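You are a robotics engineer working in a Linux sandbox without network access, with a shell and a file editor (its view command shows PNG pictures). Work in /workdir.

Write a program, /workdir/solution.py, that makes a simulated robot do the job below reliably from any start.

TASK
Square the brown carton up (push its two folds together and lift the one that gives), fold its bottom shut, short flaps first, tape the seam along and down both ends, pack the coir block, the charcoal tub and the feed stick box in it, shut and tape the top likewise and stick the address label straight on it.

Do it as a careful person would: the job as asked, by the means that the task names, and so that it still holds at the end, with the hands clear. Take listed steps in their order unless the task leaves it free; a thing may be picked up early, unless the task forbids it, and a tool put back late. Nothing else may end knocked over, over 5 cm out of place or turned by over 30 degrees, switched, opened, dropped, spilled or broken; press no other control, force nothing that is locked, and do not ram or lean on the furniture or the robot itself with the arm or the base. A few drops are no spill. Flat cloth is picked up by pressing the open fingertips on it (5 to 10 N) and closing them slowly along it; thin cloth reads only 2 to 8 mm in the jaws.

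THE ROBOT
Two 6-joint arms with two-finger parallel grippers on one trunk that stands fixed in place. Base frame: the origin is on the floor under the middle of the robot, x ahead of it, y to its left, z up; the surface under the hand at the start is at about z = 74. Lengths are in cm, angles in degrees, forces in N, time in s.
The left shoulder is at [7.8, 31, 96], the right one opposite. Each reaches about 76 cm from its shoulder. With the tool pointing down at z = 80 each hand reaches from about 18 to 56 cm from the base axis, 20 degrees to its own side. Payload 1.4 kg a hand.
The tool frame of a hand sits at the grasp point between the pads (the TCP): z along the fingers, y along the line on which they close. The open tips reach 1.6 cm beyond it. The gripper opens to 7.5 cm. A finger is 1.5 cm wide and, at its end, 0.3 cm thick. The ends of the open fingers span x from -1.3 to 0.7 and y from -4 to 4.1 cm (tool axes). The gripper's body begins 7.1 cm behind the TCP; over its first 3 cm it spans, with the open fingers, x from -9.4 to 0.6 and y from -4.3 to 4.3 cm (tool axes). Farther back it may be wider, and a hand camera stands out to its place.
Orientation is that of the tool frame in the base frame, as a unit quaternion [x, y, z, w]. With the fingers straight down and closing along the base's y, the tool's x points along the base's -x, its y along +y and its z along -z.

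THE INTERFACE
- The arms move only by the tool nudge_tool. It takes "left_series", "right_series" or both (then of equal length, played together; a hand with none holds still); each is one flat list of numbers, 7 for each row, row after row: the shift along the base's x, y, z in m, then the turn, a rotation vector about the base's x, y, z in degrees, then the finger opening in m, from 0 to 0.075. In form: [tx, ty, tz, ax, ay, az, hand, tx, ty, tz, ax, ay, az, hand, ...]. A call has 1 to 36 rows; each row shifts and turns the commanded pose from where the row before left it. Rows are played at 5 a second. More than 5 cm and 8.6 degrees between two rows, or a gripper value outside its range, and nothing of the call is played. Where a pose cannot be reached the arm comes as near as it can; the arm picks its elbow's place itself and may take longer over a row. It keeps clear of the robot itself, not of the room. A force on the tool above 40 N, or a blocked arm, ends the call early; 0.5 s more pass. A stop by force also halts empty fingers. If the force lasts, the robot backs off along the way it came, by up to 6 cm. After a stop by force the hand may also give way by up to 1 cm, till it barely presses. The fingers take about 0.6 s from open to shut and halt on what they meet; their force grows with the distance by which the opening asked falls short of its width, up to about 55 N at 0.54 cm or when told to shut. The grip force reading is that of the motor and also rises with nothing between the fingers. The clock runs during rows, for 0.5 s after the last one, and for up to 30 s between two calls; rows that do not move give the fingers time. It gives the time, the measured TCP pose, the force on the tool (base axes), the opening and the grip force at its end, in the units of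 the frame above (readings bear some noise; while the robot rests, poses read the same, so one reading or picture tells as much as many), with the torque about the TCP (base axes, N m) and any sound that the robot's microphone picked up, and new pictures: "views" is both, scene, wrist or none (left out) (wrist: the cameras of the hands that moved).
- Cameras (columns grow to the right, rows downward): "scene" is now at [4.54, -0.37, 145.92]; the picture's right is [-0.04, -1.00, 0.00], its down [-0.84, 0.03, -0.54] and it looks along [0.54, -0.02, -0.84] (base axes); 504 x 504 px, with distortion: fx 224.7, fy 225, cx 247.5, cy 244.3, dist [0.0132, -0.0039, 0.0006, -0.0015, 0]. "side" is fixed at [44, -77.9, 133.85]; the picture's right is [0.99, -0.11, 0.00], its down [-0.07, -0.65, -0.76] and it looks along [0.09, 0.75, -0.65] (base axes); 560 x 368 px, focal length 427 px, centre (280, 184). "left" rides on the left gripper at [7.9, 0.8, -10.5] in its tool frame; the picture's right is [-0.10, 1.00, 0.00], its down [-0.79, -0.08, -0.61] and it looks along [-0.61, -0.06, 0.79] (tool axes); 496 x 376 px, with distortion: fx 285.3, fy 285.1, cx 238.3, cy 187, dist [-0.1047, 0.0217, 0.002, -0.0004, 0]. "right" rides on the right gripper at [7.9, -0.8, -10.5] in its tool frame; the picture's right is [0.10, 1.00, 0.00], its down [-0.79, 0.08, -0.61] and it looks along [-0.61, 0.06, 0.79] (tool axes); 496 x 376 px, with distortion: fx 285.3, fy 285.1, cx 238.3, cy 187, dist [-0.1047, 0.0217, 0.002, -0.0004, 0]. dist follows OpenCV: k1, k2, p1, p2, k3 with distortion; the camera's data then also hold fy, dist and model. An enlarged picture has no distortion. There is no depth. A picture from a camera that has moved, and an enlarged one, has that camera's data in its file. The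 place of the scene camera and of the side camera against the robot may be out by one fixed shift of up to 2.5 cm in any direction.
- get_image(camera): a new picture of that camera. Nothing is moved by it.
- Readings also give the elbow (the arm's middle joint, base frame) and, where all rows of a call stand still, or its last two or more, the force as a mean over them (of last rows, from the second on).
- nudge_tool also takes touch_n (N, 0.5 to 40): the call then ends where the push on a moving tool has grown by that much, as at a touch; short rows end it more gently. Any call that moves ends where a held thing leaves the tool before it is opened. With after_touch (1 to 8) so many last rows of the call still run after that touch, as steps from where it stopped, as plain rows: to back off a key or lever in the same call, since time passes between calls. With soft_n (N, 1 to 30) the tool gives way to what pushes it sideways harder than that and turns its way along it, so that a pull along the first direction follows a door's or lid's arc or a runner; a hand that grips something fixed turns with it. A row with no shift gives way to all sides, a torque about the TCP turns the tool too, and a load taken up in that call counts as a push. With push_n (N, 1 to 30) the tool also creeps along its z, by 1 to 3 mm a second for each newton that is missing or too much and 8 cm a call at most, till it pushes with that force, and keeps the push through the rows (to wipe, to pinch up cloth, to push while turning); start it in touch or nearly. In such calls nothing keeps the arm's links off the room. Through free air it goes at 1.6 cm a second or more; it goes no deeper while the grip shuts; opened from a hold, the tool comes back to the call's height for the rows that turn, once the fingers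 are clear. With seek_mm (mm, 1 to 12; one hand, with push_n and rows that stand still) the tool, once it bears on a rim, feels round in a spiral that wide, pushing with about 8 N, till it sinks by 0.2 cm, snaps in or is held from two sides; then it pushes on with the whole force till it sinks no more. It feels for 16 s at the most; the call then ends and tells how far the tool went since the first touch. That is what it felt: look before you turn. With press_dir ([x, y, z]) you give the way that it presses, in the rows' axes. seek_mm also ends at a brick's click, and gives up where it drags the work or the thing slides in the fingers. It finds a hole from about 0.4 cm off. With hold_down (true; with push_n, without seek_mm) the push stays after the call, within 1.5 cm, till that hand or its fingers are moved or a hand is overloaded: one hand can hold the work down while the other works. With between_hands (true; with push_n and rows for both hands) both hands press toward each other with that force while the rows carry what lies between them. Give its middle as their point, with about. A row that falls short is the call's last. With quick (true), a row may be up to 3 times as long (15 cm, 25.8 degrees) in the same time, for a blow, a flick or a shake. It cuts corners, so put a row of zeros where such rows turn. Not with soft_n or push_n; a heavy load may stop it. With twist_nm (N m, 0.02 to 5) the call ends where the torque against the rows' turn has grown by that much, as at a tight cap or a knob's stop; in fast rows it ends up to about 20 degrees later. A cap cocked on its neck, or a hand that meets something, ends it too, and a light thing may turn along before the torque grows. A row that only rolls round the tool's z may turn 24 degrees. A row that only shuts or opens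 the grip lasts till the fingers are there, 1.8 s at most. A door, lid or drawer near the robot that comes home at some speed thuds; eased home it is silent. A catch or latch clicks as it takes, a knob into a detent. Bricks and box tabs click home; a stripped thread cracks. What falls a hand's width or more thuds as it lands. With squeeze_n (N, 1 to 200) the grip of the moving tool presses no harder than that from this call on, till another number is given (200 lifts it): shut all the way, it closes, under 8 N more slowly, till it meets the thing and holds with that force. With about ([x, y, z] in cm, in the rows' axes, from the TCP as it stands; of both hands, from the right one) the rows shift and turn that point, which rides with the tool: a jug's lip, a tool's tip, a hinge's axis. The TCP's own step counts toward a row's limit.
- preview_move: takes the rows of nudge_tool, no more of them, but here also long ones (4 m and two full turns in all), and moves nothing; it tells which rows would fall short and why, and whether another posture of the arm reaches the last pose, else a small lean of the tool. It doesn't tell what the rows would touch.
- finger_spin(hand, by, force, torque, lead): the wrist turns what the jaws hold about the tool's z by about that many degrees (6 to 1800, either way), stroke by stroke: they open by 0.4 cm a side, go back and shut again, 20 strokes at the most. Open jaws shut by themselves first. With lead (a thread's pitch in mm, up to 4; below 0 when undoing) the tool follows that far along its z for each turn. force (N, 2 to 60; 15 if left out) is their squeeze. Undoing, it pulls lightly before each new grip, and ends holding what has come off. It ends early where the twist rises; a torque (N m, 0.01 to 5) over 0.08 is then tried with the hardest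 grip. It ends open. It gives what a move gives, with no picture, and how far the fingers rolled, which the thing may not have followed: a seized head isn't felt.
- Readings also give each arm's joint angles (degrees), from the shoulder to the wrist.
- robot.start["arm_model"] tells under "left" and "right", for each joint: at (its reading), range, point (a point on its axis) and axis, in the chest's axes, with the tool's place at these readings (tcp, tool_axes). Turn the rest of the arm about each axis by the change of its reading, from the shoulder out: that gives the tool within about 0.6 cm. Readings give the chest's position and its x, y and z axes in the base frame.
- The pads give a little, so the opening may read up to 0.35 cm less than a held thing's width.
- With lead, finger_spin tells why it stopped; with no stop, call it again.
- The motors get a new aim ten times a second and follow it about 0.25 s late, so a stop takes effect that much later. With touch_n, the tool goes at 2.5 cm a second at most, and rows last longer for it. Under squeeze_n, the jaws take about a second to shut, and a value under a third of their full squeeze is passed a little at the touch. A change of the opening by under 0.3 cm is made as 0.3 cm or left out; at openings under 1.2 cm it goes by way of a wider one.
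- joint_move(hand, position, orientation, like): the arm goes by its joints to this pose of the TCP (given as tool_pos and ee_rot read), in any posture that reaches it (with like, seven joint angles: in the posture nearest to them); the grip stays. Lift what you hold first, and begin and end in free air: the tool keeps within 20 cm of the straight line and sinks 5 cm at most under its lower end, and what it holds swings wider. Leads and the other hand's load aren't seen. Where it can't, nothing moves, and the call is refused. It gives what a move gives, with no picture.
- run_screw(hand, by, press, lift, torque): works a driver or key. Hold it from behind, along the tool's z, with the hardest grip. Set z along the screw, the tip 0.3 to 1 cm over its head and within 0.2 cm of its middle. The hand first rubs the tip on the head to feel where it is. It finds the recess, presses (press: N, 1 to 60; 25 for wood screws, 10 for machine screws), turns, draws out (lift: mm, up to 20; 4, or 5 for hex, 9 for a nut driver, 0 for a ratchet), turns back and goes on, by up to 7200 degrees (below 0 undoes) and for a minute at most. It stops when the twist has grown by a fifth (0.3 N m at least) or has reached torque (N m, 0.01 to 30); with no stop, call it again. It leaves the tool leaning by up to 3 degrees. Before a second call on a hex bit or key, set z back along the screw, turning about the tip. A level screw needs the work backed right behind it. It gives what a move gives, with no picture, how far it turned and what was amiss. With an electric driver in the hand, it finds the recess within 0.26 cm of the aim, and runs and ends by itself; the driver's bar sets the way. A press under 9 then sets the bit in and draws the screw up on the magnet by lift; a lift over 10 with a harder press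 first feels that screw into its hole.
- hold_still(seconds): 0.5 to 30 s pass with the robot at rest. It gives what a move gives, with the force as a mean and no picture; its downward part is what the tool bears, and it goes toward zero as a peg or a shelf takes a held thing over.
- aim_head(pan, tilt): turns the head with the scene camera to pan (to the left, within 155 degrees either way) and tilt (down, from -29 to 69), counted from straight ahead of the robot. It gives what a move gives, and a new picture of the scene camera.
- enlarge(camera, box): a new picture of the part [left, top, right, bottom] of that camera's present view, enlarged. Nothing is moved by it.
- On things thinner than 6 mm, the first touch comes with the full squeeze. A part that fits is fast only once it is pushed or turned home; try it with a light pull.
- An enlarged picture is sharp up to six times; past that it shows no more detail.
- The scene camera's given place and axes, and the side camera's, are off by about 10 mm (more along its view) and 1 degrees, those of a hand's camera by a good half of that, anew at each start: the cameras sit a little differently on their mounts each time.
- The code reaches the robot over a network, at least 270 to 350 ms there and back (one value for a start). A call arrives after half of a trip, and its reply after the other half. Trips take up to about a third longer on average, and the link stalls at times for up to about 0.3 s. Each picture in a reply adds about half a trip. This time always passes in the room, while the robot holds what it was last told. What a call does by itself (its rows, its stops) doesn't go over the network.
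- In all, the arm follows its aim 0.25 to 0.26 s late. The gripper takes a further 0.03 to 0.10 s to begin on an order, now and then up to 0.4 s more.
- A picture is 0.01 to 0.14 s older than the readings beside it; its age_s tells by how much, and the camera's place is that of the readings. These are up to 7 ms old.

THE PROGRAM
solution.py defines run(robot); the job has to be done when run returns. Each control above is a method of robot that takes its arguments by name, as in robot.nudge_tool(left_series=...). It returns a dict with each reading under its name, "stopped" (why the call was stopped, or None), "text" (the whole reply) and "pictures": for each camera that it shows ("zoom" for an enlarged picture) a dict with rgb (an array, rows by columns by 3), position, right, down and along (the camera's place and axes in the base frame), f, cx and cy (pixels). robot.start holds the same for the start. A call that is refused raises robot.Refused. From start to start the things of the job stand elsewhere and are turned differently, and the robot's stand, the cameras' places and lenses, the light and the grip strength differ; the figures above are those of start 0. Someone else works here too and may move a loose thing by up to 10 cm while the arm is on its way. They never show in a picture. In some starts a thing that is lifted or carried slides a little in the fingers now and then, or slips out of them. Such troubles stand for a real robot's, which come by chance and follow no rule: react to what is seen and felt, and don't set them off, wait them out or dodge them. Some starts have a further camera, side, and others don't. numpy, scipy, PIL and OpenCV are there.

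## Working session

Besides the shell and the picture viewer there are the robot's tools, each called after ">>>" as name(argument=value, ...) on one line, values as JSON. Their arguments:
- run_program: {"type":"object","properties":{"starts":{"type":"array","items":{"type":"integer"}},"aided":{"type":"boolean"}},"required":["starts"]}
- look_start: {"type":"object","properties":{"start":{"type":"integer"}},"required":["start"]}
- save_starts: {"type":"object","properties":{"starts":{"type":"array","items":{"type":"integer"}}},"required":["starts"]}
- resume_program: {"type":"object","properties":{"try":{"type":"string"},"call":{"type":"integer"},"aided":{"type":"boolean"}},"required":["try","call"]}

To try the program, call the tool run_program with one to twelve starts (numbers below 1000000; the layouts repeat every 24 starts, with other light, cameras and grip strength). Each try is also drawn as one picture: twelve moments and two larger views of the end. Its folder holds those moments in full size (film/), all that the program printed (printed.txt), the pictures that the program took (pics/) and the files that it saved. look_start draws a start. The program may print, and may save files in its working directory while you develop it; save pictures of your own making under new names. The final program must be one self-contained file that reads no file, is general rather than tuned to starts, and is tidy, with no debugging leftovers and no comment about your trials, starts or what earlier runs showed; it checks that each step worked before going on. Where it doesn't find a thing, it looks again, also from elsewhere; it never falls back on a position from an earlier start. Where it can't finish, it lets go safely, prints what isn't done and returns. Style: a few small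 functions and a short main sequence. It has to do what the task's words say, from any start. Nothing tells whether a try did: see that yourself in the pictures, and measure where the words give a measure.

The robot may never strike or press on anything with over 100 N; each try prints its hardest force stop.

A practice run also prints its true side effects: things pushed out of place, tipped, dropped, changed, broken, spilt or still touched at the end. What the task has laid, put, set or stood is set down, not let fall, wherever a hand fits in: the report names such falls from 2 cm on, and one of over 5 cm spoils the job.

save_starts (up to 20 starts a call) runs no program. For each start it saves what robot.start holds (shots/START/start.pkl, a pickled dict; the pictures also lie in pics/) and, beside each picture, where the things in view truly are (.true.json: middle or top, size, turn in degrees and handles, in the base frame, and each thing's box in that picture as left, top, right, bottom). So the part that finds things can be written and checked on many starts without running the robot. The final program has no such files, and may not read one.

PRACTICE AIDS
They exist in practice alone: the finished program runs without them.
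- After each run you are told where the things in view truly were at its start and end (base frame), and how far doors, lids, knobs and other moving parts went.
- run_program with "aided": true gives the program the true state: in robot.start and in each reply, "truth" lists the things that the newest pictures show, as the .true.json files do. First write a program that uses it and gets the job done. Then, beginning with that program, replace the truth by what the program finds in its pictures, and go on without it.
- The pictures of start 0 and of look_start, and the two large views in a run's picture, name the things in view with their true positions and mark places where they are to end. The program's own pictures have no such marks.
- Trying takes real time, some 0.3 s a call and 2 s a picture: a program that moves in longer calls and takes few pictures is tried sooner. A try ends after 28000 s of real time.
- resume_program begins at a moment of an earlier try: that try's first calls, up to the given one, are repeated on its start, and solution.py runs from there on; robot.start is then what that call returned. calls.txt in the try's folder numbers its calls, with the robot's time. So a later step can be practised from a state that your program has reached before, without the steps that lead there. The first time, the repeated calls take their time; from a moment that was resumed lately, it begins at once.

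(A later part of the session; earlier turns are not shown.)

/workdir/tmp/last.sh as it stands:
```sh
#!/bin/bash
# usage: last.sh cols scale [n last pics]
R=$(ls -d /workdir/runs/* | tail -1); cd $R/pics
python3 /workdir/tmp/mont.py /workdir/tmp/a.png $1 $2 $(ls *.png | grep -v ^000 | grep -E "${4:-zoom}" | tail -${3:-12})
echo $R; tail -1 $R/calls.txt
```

```bash
cd /workdir && cat src/d_cal.py src/e_plan.py src/f_carton.py src/dev1.py src/harness.py; ./tmp/last.sh 4 0.8 12 zoom
```

```text
# ---------------------------------------------------------------- calibration on the flat carton

FLAT_MIDDLE = vec(0, -7.5, 1)
FLAT_CORNERS = np.array([(u, v, 0.8) for u in (-12.7, 12.7) for v in (-26, 11)])
FLAT_EDGES = Edges([edge for s in (-1, 1) for edge in (
    ((12.7 * s, -24.5, 1.25), (12.7 * s, -5, 1.25), (s, 0, 0)),
    ((12.7 * s, -3, 0.3), (12.7 * s, 10, 0.3), (s, 0, 0)),
    ((6 * s, 10.7, 0.5), (11.5 * s, 10.7, 0.5), Y),
    ((6 * s, -25.7, 1.2), (11.5 * s, -25.7, 1.2), -Y),
    ((0.3 * s, 11.1, 0.6), (4 * s, 11.1, 0.6), Y),
    ((0.3 * s, -26.1, 1.1), (4 * s, -26.1, 1.1), -Y))])
ARM_SPREAD = vec(1, 1.5, 1.5, 5, 3, 4, 2, 2, 1.5, 1, 1, 1, 0.5, 0.5, 0.5)
HEAD_SPREAD = vec(1.5, 1.5, 1.5, 1, 1, 1)


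def looking_pose(hand, eye, target, fingers_side):
    """The tool pose that puts the hand's camera at eye, with the target just above the fingers."""
    down = tool_axes(target - eye, fingers_side)
    axes = np.column_stack([-down[:, 1], down[:, 0], down[:, 2]]) @ rot(X, -11)
    return Pose(eye, axes) @ hand_camera(hand).inverse()


def lowest(pose):
    return (pose @ np.array([(0, 4, 2), (0, -4, 2), (10, 0, -10), (-10, 4, -7), (-10, -4, -7)]))[:, 2].min()


def survey_poses(rig, hand, middle, count):
    """Looking poses above the carton that differ as much as can be in the wrist's joints."""
    arm, options = rig.arms[hand], []
    for back in (-24, -14, -4, 4):
        for aside in (-22, -11, 0, 11, 22):
            for height in (26, 33):
                for side in range(0, 360, 30):
                    pose = looking_pose(hand, middle + vec(back, aside, height), middle, heading(side))
                    q, margin = arm.joints(pose)
                    if margin > 8 and lowest(pose) > TABLE + 13 and (pose @ hand_camera(hand)).pos[0] > 21 and q[1] > -25 and abs(q[4]) < 60:
                        options.append((q, pose))
    weight = vec(1, 0.5, 0.5, 1, 1, 0.5)
    chosen = [min(options, key=lambda o: o[1].axes[2, 2] + abs(o[0][5]) / 300)]
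    while len(chosen) < count:
        chosen.append(max(options, key=lambda o: min(norm((o[0] - c[0]) * weight) for c in chosen)))
    ordered = chosen[:1]
    while len(ordered) < count:
        left = [c for c in chosen if not any(c is o for o in ordered)]
        ordered.append(min(left, key=lambda c: norm(c[0] - ordered[-1][0])))
    return [pose for _, pose in ordered]


class Survey:
    """Fits the errors of both arms and of the head to pictures of the flat carton."""

    def __init__(self, rig, carton):
        self.rig, self.matches = rig, []
        self.eye = np.array(rig.robot.start["pictures"]["scene"]["position"])
        self.start = vec(*carton.pos[:2], bearing(carton.axes[:, 0]))
        self.spread = np.concatenate([ARM_SPREAD, ARM_SPREAD, HEAD_SPREAD, (4, 4, 4)])
        self.values = np.zeros(len(self.spread))
        self.apply(self.values)

    def apply(self, values):
        for arm, errors in zip(self.rig.arms.values(), (values[:15], values[15:30])):
            arm.set_errors(errors)
        self.rig.head = Pose(values[30:33]) @ Pose().turned(from_rotvec(values[33:36]), self.eye)
        self.carton = level(*(self.start + values[36:]))

    def misfit(self, values):
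        self.apply(values)
        parts = [values / self.spread]
        for hand, arm in self.rig.arms.items():
            for q in self.anchors(hand):
                parts.append((arm.pose_at(q).pos - tool_pose(hand, q).pos) / 0.7)
        for match in self.matches:
            self.rig.locate(match.view)
            pixels = match.misfit(self.carton) / match.scale
            parts.append(0.25 * np.sign(pixels) * np.sqrt(np.log1p(pixels ** 2)))
        return np.concatenate(parts)

    @staticmethod
    def anchors(hand):
        """Postures with the hand straight down, where the readings place the fingertips well."""
        return [joints_for(hand, Pose((x, y * SIDE[hand], 80), DOWN))[0] for x, y in ((32, 32), (32, 8), (48, 20))]

    def solve(self):
        self.values = least_squares(self.misfit, self.values, x_scale=self.spread, max_nfev=12).x
        self.apply(self.values)

    def add(self, view, reach):
        """Takes a picture into the fit, if it shows enough of the carton's outline."""
        edges, own = FLAT_EDGES, np.zeros(6)
        pose = lambda x: Pose(x[:3]) @ self.carton.turned(from_rotvec(x[3:]), view.camera.pos)
        shift = best_shift(view, edges, self.carton, reach)
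        for window in (18, 10, 5, 3):
            match = Match(view, edges, pose(own), window, shift)
            own = least_squares(lambda x: np.r_[match.misfit(pose(x)), x[:3] / 2, x[3:] / 4], own,
                                loss="cauchy", f_scale=window / 6).x
            shift = (0, 0)
        if (abs(match.misfit(pose(own))) < 1).sum() < 70:
            return False
        self.matches.append(match)
        for match.scale in (20.0, 1.5):
            self.solve()
        return True


def find_mount(arm, views):
    """Where the hand's camera sits on its mount, from the fingertips in its pictures."""
    tips, view = fingertips([v.rgb for v in views]), copy.copy(views[0])

    def misfit(shift):
        view.camera = view.nominal + shift
        return (view.pixels([(0.6, -3.9, 1.6), (0.6, 3.9, 1.6)]) - tips).ravel()
    fit = least_squares(misfit, np.zeros(3))
    if abs(fit.fun).max() < 4 and norm(fit.x) < 3:
        arm.mount = fit.x



# ---------------------------------------------------------------- keeping clear of things

FINGER = np.array([(x, y, z, r) for xs, y, z, r in (
    ((0.45, -0.15), 0.1, 1.38, 0.22), ((0.35, -0.9), 0.15, 0.5, 0.33), ((0.3, -0.9, -2.1), 0.25, -0.6, 0.4),
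    ((0.15, -1.6, -3.3), 0.45, -2, 0.55), ((-0.1, -2.6, -5), 0.8, -3.5, 0.8),
    ((-0.4, -3, -5.5, -8.2), 1.2, -5.2, 1.15)) for x in xs])
PALM = np.array([(x, y, -7.25, 1.15) for x in (-0.2, -3.1, -6, -8.9) for y in (-2.9, 0, 2.9)]
                + [(-4.4, 0, -10.5, 3.1), (-4.4, 0, -13.5, 3.1), (1, 0, -11, 1.6), (4.5, 0, -11.5, 1.6),
                   (8.2, -1.3, -11.8, 2), (8.2, 1.3, -11.8, 2)])
LINK_RADII = vec(4.3, 4.3, 4.3, 4, 4, 4, 4, 5, 4, 4, 4)
STAND = [(Pose((-3, 0, 70)), vec(17, 45, 19.3)), (Pose((0, 0, 120)), vec(5, 5, 32))]


def carried(pose, balls):
    return np.column_stack([pose @ balls[:, :3], balls[:, 3]])


def hand_balls(width):
    finger = FINGER + (0, width / 2, 0, 0)
    return np.vstack([finger, finger * (1, -1, 1, 1), PALM])


def link_balls(arm, q):
    shoulder, elbow, joint, centre, _ = arm_links(arm.hand, q + arm.offsets)
    points = [centre, (centre + joint) / 2, *np.linspace(joint, elbow, 6), *np.linspace(elbow, shoulder, 6)[1:4]]
    return np.column_stack([arm.base @ points, LINK_RADII])


def ball_gap(these, those):
    apart = np.linalg.norm(these[:, None, :3] - those[None, :, :3], axis=2)
    return (apart - these[:, 3:] - those[:, 3]).min()


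class Boxes:
    """Obstacles, each a pose and its half sizes."""

    def __init__(self, boxes):
        self.pos = np.array([pose.pos for pose, _ in boxes])[:, None]
        self.axes = np.array([pose.axes for pose, _ in boxes])
        self.half = np.array([half for _, half in boxes])[:, None]

    def gaps(self, balls):
        out = abs((balls[:, :3] - self.pos) @ self.axes) - self.half
        return (np.linalg.norm(np.maximum(out, 0), axis=2) + np.minimum(out.max(2), 0)).min(0) - balls[:, 3]


def tool_turns(max_tilt=90, step=15, about=-Z):
    """Tool axes that point within max_tilt of a direction, with the camera on every side."""
    frame = tool_axes(about, X if abs(about[0]) < 0.9 else Z)
    return [frame @ rot(heading(side), tilt) @ rot(Z, roll)
            for tilt in np.arange(0, max_tilt + 1, step)
            for side in np.linspace(0, 360, max(1, round(360 * sin(tilt) / step)), endpoint=False)
            for roll in np.arange(0, 360, 1.5 * step)]


class Space:
    """Knows what stands in the room, rates hand poses by the room they leave and finds ways between them."""

    def __init__(self, rig):
        self.rig, self.stand = rig, Boxes(STAND)
        self.things = {"table": [(Pose((90, 0, TABLE - 20)), vec(80, 120, 20))]}
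        self.loads = {hand: np.zeros((0, 4)) for hand in SIDE}

    def boxes(self, without=(), more=()):
        return Boxes([box for name, boxes in self.things.items() if name not in without for box in boxes] + list(more))

    def balls(self, hand, pose=None, width=None, q=None):
        pose = pose or self.rig.aim(hand)
        width = self.rig.width(hand) if width is None else width
        q = self.rig.arms[hand].joints(pose)[0] if q is None else q
        return np.vstack([carried(pose, np.vstack([hand_balls(width), self.loads[hand]])),
                          link_balls(self.rig.arms[hand], q)])

    def other(self, hand):
        return self.balls("left" if hand == "right" else "right")

    def room(self, hand, pose, boxes, width=None, other=None, touch=None):
        """The least of the pose's margins, in cm; touch = (point, radius) marks the part that is meant to touch."""
        q, margin = self.rig.arms[hand].joints(pose)
        if margin < 0:
            return margin / 5
        balls = self.balls(hand, pose, width, q)
        gaps = boxes.gaps(balls)
        if touch is not None:
            gaps += 3 * np.clip(1.5 - np.linalg.norm(balls[:, :3] - touch[0], axis=1) / touch[1], 0, 1)
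        apart = 9 if other is None else ball_gap(balls, other) - 1.5
        return min(margin / 5, gaps.min(), self.stand.gaps(balls[:-2]).min() - 1.5, apart)

    @staticmethod
    def best(options, rooms, what, cost=lambda option: 0, enough=2.0, least=0.2):
        """The option with the most room for its cost; rooms(option) yields its margins one by one."""
        chosen, top = None, -np.inf
        for option in sorted(options, key=cost):
            price, room = cost(option), enough
            if enough - price <= top:
                break
            for margin in rooms(option):
                room = min(room, margin)
                if room < least or room - price <= top:
                    break
            else:
                chosen, top = option, room - price
        if chosen is None:
            raise Failed("found no way to " + what)
        return chosen

    def sweep(self, hand, steps, turns, what, width=SHUT, enough=1.5, least=0.0):
        """Tool axes for a row of steps (pose from axes, obstacles, other arm), with room and little turning."""
        flat = np.reshape(turns, (-1, 9))
        apart = np.degrees(np.arccos(np.clip((flat @ flat.T - 1) / 2, -1, 1)))
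        price = np.where(apart < 32, (apart / 40) ** 2, np.inf)
        total, links = np.zeros(len(turns)), []
        for place, boxes, other in steps[::-1]:
            links.append((total + price).argmin(1))
            total = (total + price).min(1)
            for k in np.nonzero(total < total.min() + 4)[0]:
                pose = place(turns[k])
                room = self.room(hand, pose, boxes, width, other, (pose @ TIP, 2.5 + width / 2))
                total[k] += max(enough - room, 0) ** 2 - 5 if room > least else np.inf
            if not np.isfinite(total.min()):
                raise Failed("found no way to " + what)
        chosen = [total.argmin()]
        for link in links[:0:-1]:
            chosen.append(link[chosen[-1]])
        return [turns[k] for k in chosen], total.min()

    def way(self, hand, goal, width=None):
        """A free way by the joints from where the hand is to the goal."""
        arm, start, boxes, other = self.rig.arms[hand], self.rig.aim(hand), self.boxes(), self.other(hand)
        room = lambda pose: self.room(hand, pose, boxes, width, other)
        ends = [(pose, room(pose)) for pose in (start, goal)]

        def leg(a, b):
            poses = [arm.pose_at(q) for q in np.linspace(a, b, int(abs(b - a).max() / 4) + 2)[1:]]
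            needed = lambda pose: min(1.8, *(at - 0.15 + 0.12 * norm(pose.pos - end.pos) for end, at in ends))
            return poses if all(room(pose) >= needed(pose) for pose in poses[::-1]) else None

        trees = [[(arm.joints(pose)[0], [])] for pose in (start, goal)]
        first, last = trees[0][0][0], trees[1][0][0]
        random, middle = np.random.default_rng(0), first
        for attempt in range(500):
            links = []
            for tree in trees:
                q, path = min(tree, key=lambda node: norm(node[0] - middle))
                links.append(leg(q, middle))
                if links[-1]:
                    tree.append((middle, path + links[-1]))
            if all(links):
                return trees[0][-1][1] + trees[1][-1][1][-2::-1] + [goal]
            spread = vec(12, 12, 12, 18, 18, 18) * min(0.6 + attempt / 40, 2.5)
            middle = first + (last - first) * random.uniform(-0.1, 1.1) + spread * random.normal(size=6)
            middle = np.clip(middle - (0, 8, 0, 0, 0, 0), JOINT_LOW + 12, JOINT_HIGH - 12)
        raise Failed("found no free way for the %s hand" % hand)

    def travel(self, hand, goal, width=None, speed=4.5, rest=0):
        """Takes the hand to the goal; its opening changes on the way, where there is the most room."""
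        before = self.rig.width(hand)
        way = self.way(hand, goal, before if width is None else max(before, width))
        legs = [(way, width, rest)]
        if width is not None and abs(width - before) > 0.5:
            boxes = self.boxes()
            rooms = [min(4, boxes.gaps(self.balls(hand, pose)).min()) for pose in [self.rig.aim(hand)] + way[:-1]]
            split = int(np.argmax(rooms))
            legs = [(way[:split], None, 0), (way[split:], width, rest)]
        for poses, grip, rows in legs:
            if poses and not self.rig.move({hand: poses}, speed=speed, grip=grip, rest=rows):
                raise Failed("the %s arm was stopped on its way" % hand)

# ---------------------------------------------------------------- the carton

LENGTH, WIDTH, HEIGHT, CARD = 22.0, 15.0, 10.2, 0.3
LONG, SHORT = ("front", "back"), ("left", "right")
BOTTOM, TOP = -1, 1
CUBE = np.array([(x, y, z) for x in (-1, 1) for y in (-1, 1) for z in (-1, 1)])


class Carton:
    """Its own x runs from bottom to top, y from the right wall to the left one, z from the front wall to the back."""

    def __init__(self, pose, angle=2.0, flaps=None):
        self.pose, self.angle = pose, angle
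        self.flaps = dict(flaps or {(wall, end): 0.0 for wall in LONG + SHORT for end in (BOTTOM, TOP)})

    def changed(self, pose=None, angle=None, flaps=()):
        return Carton(pose or self.pose, self.angle if angle is None else angle, {**self.flaps, **dict(flaps)})

    def wall(self, name):
        """The middle of a wall's inner face, with x to the top and z outwards."""
        slant = WIDTH / 2 * vec(0, -cos(self.angle), sin(self.angle))
        across = vec(0, sin(self.angle), cos(self.angle))
        middle, out = {"front": (0 * Z, -Z), "back": (2 * slant, Z), "left": (slant + Y * LENGTH / 2, across),
                       "right": (slant - Y * LENGTH / 2, -across)}[name]
        return self.pose @ Pose(middle + Z * CARD, np.column_stack([X, cross(out, X), out]))

    def flap(self, name, end, angle=None):
        """The middle of a flap's crease, with x along the flap to its free edge and z outwards."""
        angle = self.flaps[name, end] if angle is None else angle
        crease = HEIGHT / 2 - (0.4 if name in SHORT else 0)
        return self.wall(name) @ Pose(X * end * crease, rot(Z, 90 - 90 * end) @ rot(Y, angle))

    def panels(self):
        panels = {}
        for name, span, depth in [(name, LENGTH, 7.6) for name in LONG] + [(name, WIDTH, 7.5) for name in SHORT]:
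            height = HEIGHT / 2 - (0.4 if name in SHORT else 0)
            panels[name] = self.wall(name) @ Pose(Z * CARD / 2), vec(height, span / 2, CARD / 2)
            for end in (BOTTOM, TOP):
                panels[name, end] = (self.flap(name, end) @ Pose((depth / 2, 0, CARD / 2)),
                                     vec(depth / 2, span / 2 - 0.35, CARD / 2))
        return panels

    def boxes(self, without=()):
        return [box for name, box in self.panels().items() if name not in without]

    def fold(self, side):
        """The left fold, which stays on the table, or the right one, which rises."""
        slant = WIDTH * vec(0, -cos(self.angle), sin(self.angle))
        return self.pose @ (Z * CARD + (Y * LENGTH / 2 if side == "left" else slant - Y * LENGTH / 2))


    def corners(self):
        return np.vstack([pose @ (CUBE * half) for pose, half in self.boxes()])

    def middle(self):
        return (self.wall("front").pos + self.wall("back").pos) / 2

    def moved(self, x, y, yaw, tip, lift=0.0):
        """The carton with its middle over (x, y), tipped away from the robot by `tip` degrees and resting on the table."""
        turned = self.changed(Pose(axes=rot(Z, yaw) @ rot(Y, tip)))
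        shift = vec(x, y, TABLE + lift) - vec(*turned.middle()[:2], turned.corners()[:, 2].min())
        return turned.changed(turned.pose + shift)

    def stance(self):
        """Where its middle is, how it is turned and how far it is tipped."""
        yaw = bearing(self.pose.axes[:, 1]) - 90
        up = rot(Z, -yaw) @ self.pose.axes[:, 2]
        return vec(*self.middle()[:2], yaw, wrap(np.degrees(np.arctan2(up[0], up[2])) - 135) + 135)
np.set_printoptions(precision=2, suppress=True, linewidth=160)
def T(rig, cam='scene'):
    r=rig.robot.get_image(camera=cam); return {t['name']:t for t in r.get('truth') or []}
def angles(T):
    s=[]
    for n,t in T.items():
        if 'now' in t:
            w=n.split()[2:]; s.append('%s%s=%.0f'%('K' if w[0]=='back' else w[0][0].upper(),w[1][0],t['now']))
    return ' '.join(sorted(s,key=lambda a:a[1]+a[0]))
def flat_truth(T):
    b=T['brown carton back wall']; yaw=bearing(-np.array(b['axis'])); c=np.array(b['centre'])+15*heading(yaw+90); return level(c[0],c[1],yaw)
def show(rig,tag,*hands):
    for h in hands or SIDE:
        p=rig.pose(h); a=rig.aim(h)
        print(tag,h[0],'t%.0f'%rig.state['t'],'pos',p.pos,'lag',p.pos-a.pos,rotvec(p.axes@a.axes.T).round(1),'F',rig.force(h),'w',rig.width(h),(rig.state['stopped'] or '')[:60])
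def extra(rig):
    e=[l for l in rig.state['text'].split('\n') if not l.startswith(('stop','t:','left_','right_','chest','head')) and 'joints allow' not in l]
    if e: print('    ',' | '.join(e)[:300])
def save(name,view,*sets):
    im=view.rgb.copy()
    for pts,col in zip(sets,((255,0,0),(0,255,0),(0,0,255))):
        for p in view.pixels(np.reshape(pts,(-1,3))): cv2.circle(im,tuple(int(round(a)) for a in p),1,col,-1)
    cv2.imwrite(name+'.png',im[...,::-1])
PARK={h:Pose((24,42*SIDE[h],99),DOWN) for h in SIDE}
def travel(rig,h,goal,**kw):
    return rig.move({h:rig.joint_way(h,rig.aim(h),goal)},speed=4,**kw)
class Job:
    def __init__(s,robot): s.rig=Rig(robot)
def cal(job):
    rig=job.rig; carton=flat_truth({t['name']:t for t in rig.robot.start['truth']})
    S=Survey(rig,carton)
    rig.move({h:PARK[h] for h in SIDE},speed=4)
    S.add(rig.zoom(carton@(FLAT_CORNERS*1.25)),45)
    for h in ('right','left'):
        views=[]
        for k,pose in enumerate(survey_poses(rig,h,S.carton@FLAT_MIDDLE,7)):
            travel(rig,h,pose,rest=2); v=rig.look(h); views.append(v)
            if k in(0,3,6): find_mount(rig.arms[h],views); rig.locate(v)
            if not S.add(v,66 if k<2 else 36): print('skip',h,k)
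        travel(rig,h,PARK[h])
    job.flat=S.carton; job.T=T(rig)
def sidezoom(rig,centre,half):
    r=rig.robot; v=View(r.start['pictures']['side']); p=v.pixels(centre); k=half*v.focal[0]/norm(centre-v.camera.pos); kx=k*560/368
    r=r.enlarge(camera='side',box=[float(max(0,p[0]-kx)),float(max(0,p[1]-k)),float(min(560,p[0]+kx)),float(min(368,p[1]+k))])
    return {t['name']:t for t in r.get('truth') or []}
def box(c,h): return np.array([np.array(c)+vec(a,b,0)*h for a in(-1,1) for b in(-1,1)])
def ortho(view,origin,ex,ey,x0,x1,y0,y1,k=30,grid=True):
    "picture of the plane origin+x*ex+y*ey with a cm grid"
    xs=np.arange(x0,x1,1/k); ys=np.arange(y1,y0,-1/k); P=origin+xs[None,:,None]*ex+ys[:,None,None]*ey
    px=view.pixels(P).astype(np.float32); im=cv2.remap(view.rgb,px[...,0],px[...,1],cv2.INTER_CUBIC).copy()
    if grid:
        for x in range(int(np.ceil(x0)),int(x1)+1):
            for y in range(int(np.ceil(y0)),int(y1)+1): cv2.circle(im,(int((x-x0)*k),int((y1-y)*k)),2 if x%5==0 and y%5==0 else 1,(255,0,0) if x and y else (0,255,0),-1)
    return im
def keep(name,obj):
    import pickle; pickle.dump(obj,open(name+'.pkl','wb'))
def tip(frame,p,axes,at=TIP): return placed(frame@vec(*p),frame.axes@axes,at)
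def tipof(rig,h,frame,at=TIP): return frame.inverse()@(rig.pose(h)@at)
def st(rig,tag,frame,*hands):
    for h in hands or SIDE:
        print(tag,h[0],'tip',tipof(rig,h,frame),'cmd',frame.inverse()@(rig.aim(h)@TIP),'F',(rig.force(h)@frame.axes).round(0),(rig.state['stopped'] or '')[:40])
def zs(rig,c,h=20,tag=''):
    px=View(rig.robot.start['pictures']['scene']); v=rig.zoom(box(c,h)); t={t['name']:t for t in rig.robot.log[-1][3].get('truth') or []}
    print('  ',tag,angles(t),*['%s y%s t%s'%(x['centre'],x['yaw'],x['tilt']) for n,x in t.items() if n=='brown carton']); return t
_move=Rig.move
def _dbg(s,ways,**k):
    ok=_move(s,ways,**k)
    if not ok and not k.get('touch_n'): print('  !! call',s.robot.n,[l[:230] for l in s.state['text'].split('\n') if 'reach' in l or l.startswith('stop')],[s.state[h+'_joint angles'] for h in ways])
    return ok
Rig.move=_dbg
def allT(rig,cams=('scene','side')):
    t={}
    for c in cams:
        if c in rig.robot.start['pictures']: t.update(T(rig,c))
    return t
def fit_carton(t,prior):
    c=prior.changed(); obs={}
    for n,x in t.items():
        if n.startswith('brown carton') and 'now' in x:
            w=n.split()[2:]
            if w[1]=='wall':
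                c.angle=180-x['now'] if w[0]=='back' else x['now']; obs[w[0]]=x['centre']
            else:
                k=(w[0],BOTTOM if w[1]=='bottom' else TOP); c.flaps[k]=x['now']; obs[k]=x['centre']
    if 'brown carton' in t: obs['front']=t['brown carton']['centre']
    if len(obs)<3: print('few parts',list(obs)); return c
    P=c.changed(pose=Pose()).panels(); a=np.array([P[k][0].pos for k in obs]); b=np.array(list(obs.values()))
    R=Rotation.align_vectors(b-b.mean(0),a-a.mean(0))[0].as_matrix(); c.pose=Pose(b.mean(0)-R@a.mean(0),R); c.err=abs(c.pose@a-b).max(); return c
def cshow(c,tag=''):
    print('  ',tag,'carton',c.pose.pos,'u',c.pose.axes[:,0],'v',c.pose.axes[:,1],'ang %.1f'%c.angle,' '.join('%s%s=%.0f'%(k[0][0],'bt'[k[1]>0],a) for k,a in sorted(c.flaps.items(),key=lambda i:i[0][::-1]) if abs(a)>.6),'err %.2f'%getattr(c,'err',0))
def see(job,tag='',h=22,side=False):
    "true carton state, from a scene zoom's truth"
    rig=job.rig; c=job.carton.pose@vec(0,0,7); rig.zoom(box(c,h)); t={t['name']:t for t in rig.robot.log[-1][3].get('truth') or []}
    if side: t.update(sidezoom(rig,c,h*.8))
    job.carton=fit_carton(t,job.carton); job.space.things['carton']=job.carton.boxes(); cshow(job.carton,tag); return t
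def tbox(x,grow=0): return (level(*x['centre'][:2],x['yaw'],x['centre'][2]),np.array(x['size'])/2+grow)
def setup(job):
    rig=job.rig; job.space=S=Space(rig); job.carton=Carton(job.flat); t=job.T=allT(rig)
    for n in('coir block','charcoal tub','feed stick box','green tape gun'): S.things[n]=[tbox(t[n])]
    l=t['address label']; S.things['feeder']=[(level(*l['centre'][:2],l['yaw']+90,77.75)@Pose((1.5,0,0)),vec(7.5,6,3.8))]
    S.things['carton']=job.carton.boxes(); see(job,'start')
DRY=False
def why(S,h,pose,boxes,width,other=None):
    q,m=S.rig.arms[h].joints(pose); b=S.balls(h,pose,width,q); g=boxes.gaps(b)
    return 'q%s m%.0f box%.1f@%d stand%.1f'%(q.round(0),m,g.min(),g.argmin(),S.stand.gaps(b[:-2]).min())+('' if other is None else ' other%.1f'%ball_gap(b,other))
_best=Space.best
def _best2(options,rooms,what,*a,**k):
    options=list(options)
    try: return _best(options,rooms,what,*a,**k)
    except Failed:
        R=sorted([(-min(r),i,r) for i,o in enumerate(options) for r in [list(rooms(o))]])
        for _,i,r in R[:3]: print('  no',what,options[i],np.array(r))
        raise
Space.best=staticmethod(_best2)

import pickle as _pk, traceback as _tb, sys as _sys, types as _ty, time
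class _Count:
    def __init__(s,robot,n,start): s._r=robot; s.n=n; s.start=start; s.Refused=robot.Refused; s.log=[]
    def __getattr__(s,name):
        def call(**kw):
            s.n+=1; r=getattr(s._r,name)(**kw); s.log.append((s.n,name,kw,r)); return r
        return call
def _reg():
    m=_ty.ModuleType('sol'); _sys.modules['sol']=m
    for k,v in list(globals().items()):
        if isinstance(v,type) and v.__module__ in(__name__,'builtins','sol') and k[0].isupper() and k!='Rotation':
            try: v.__module__='sol'; setattr(m,k,v)
            except TypeError: pass
def run(robot):
    _reg()
    if _RESUME:
        n,start,job=_pk.load(open(_RESUME,'rb')); r=_Count(robot,n,start); job.rig.robot=r; job.rig.state=robot.start if 'left_tool_pos' in robot.start else job.rig.state
    else:
        r=_Count(robot,0,robot.start); job=Job(r)
    try:
        for step in PLAN:
            step(job); job.rig.robot=None
            _pk.dump((r.n,r.start,job),open('ck_%s.pkl'%step.__name__,'wb')); job.rig.robot=r
            print('-- %s done, call %d, t %.0f'%(step.__name__,r.n,job.rig.state['t']))
    except Exception:
        print(_tb.format_exc()[-900:])
    if _LOG: _pk.dump(r.log,open('log.pkl','wb'))
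    if _AWAY: robot.aim_head(pan=120,tilt=0)
/workdir/runs/055_start0
216 496.5 s enlarge
```

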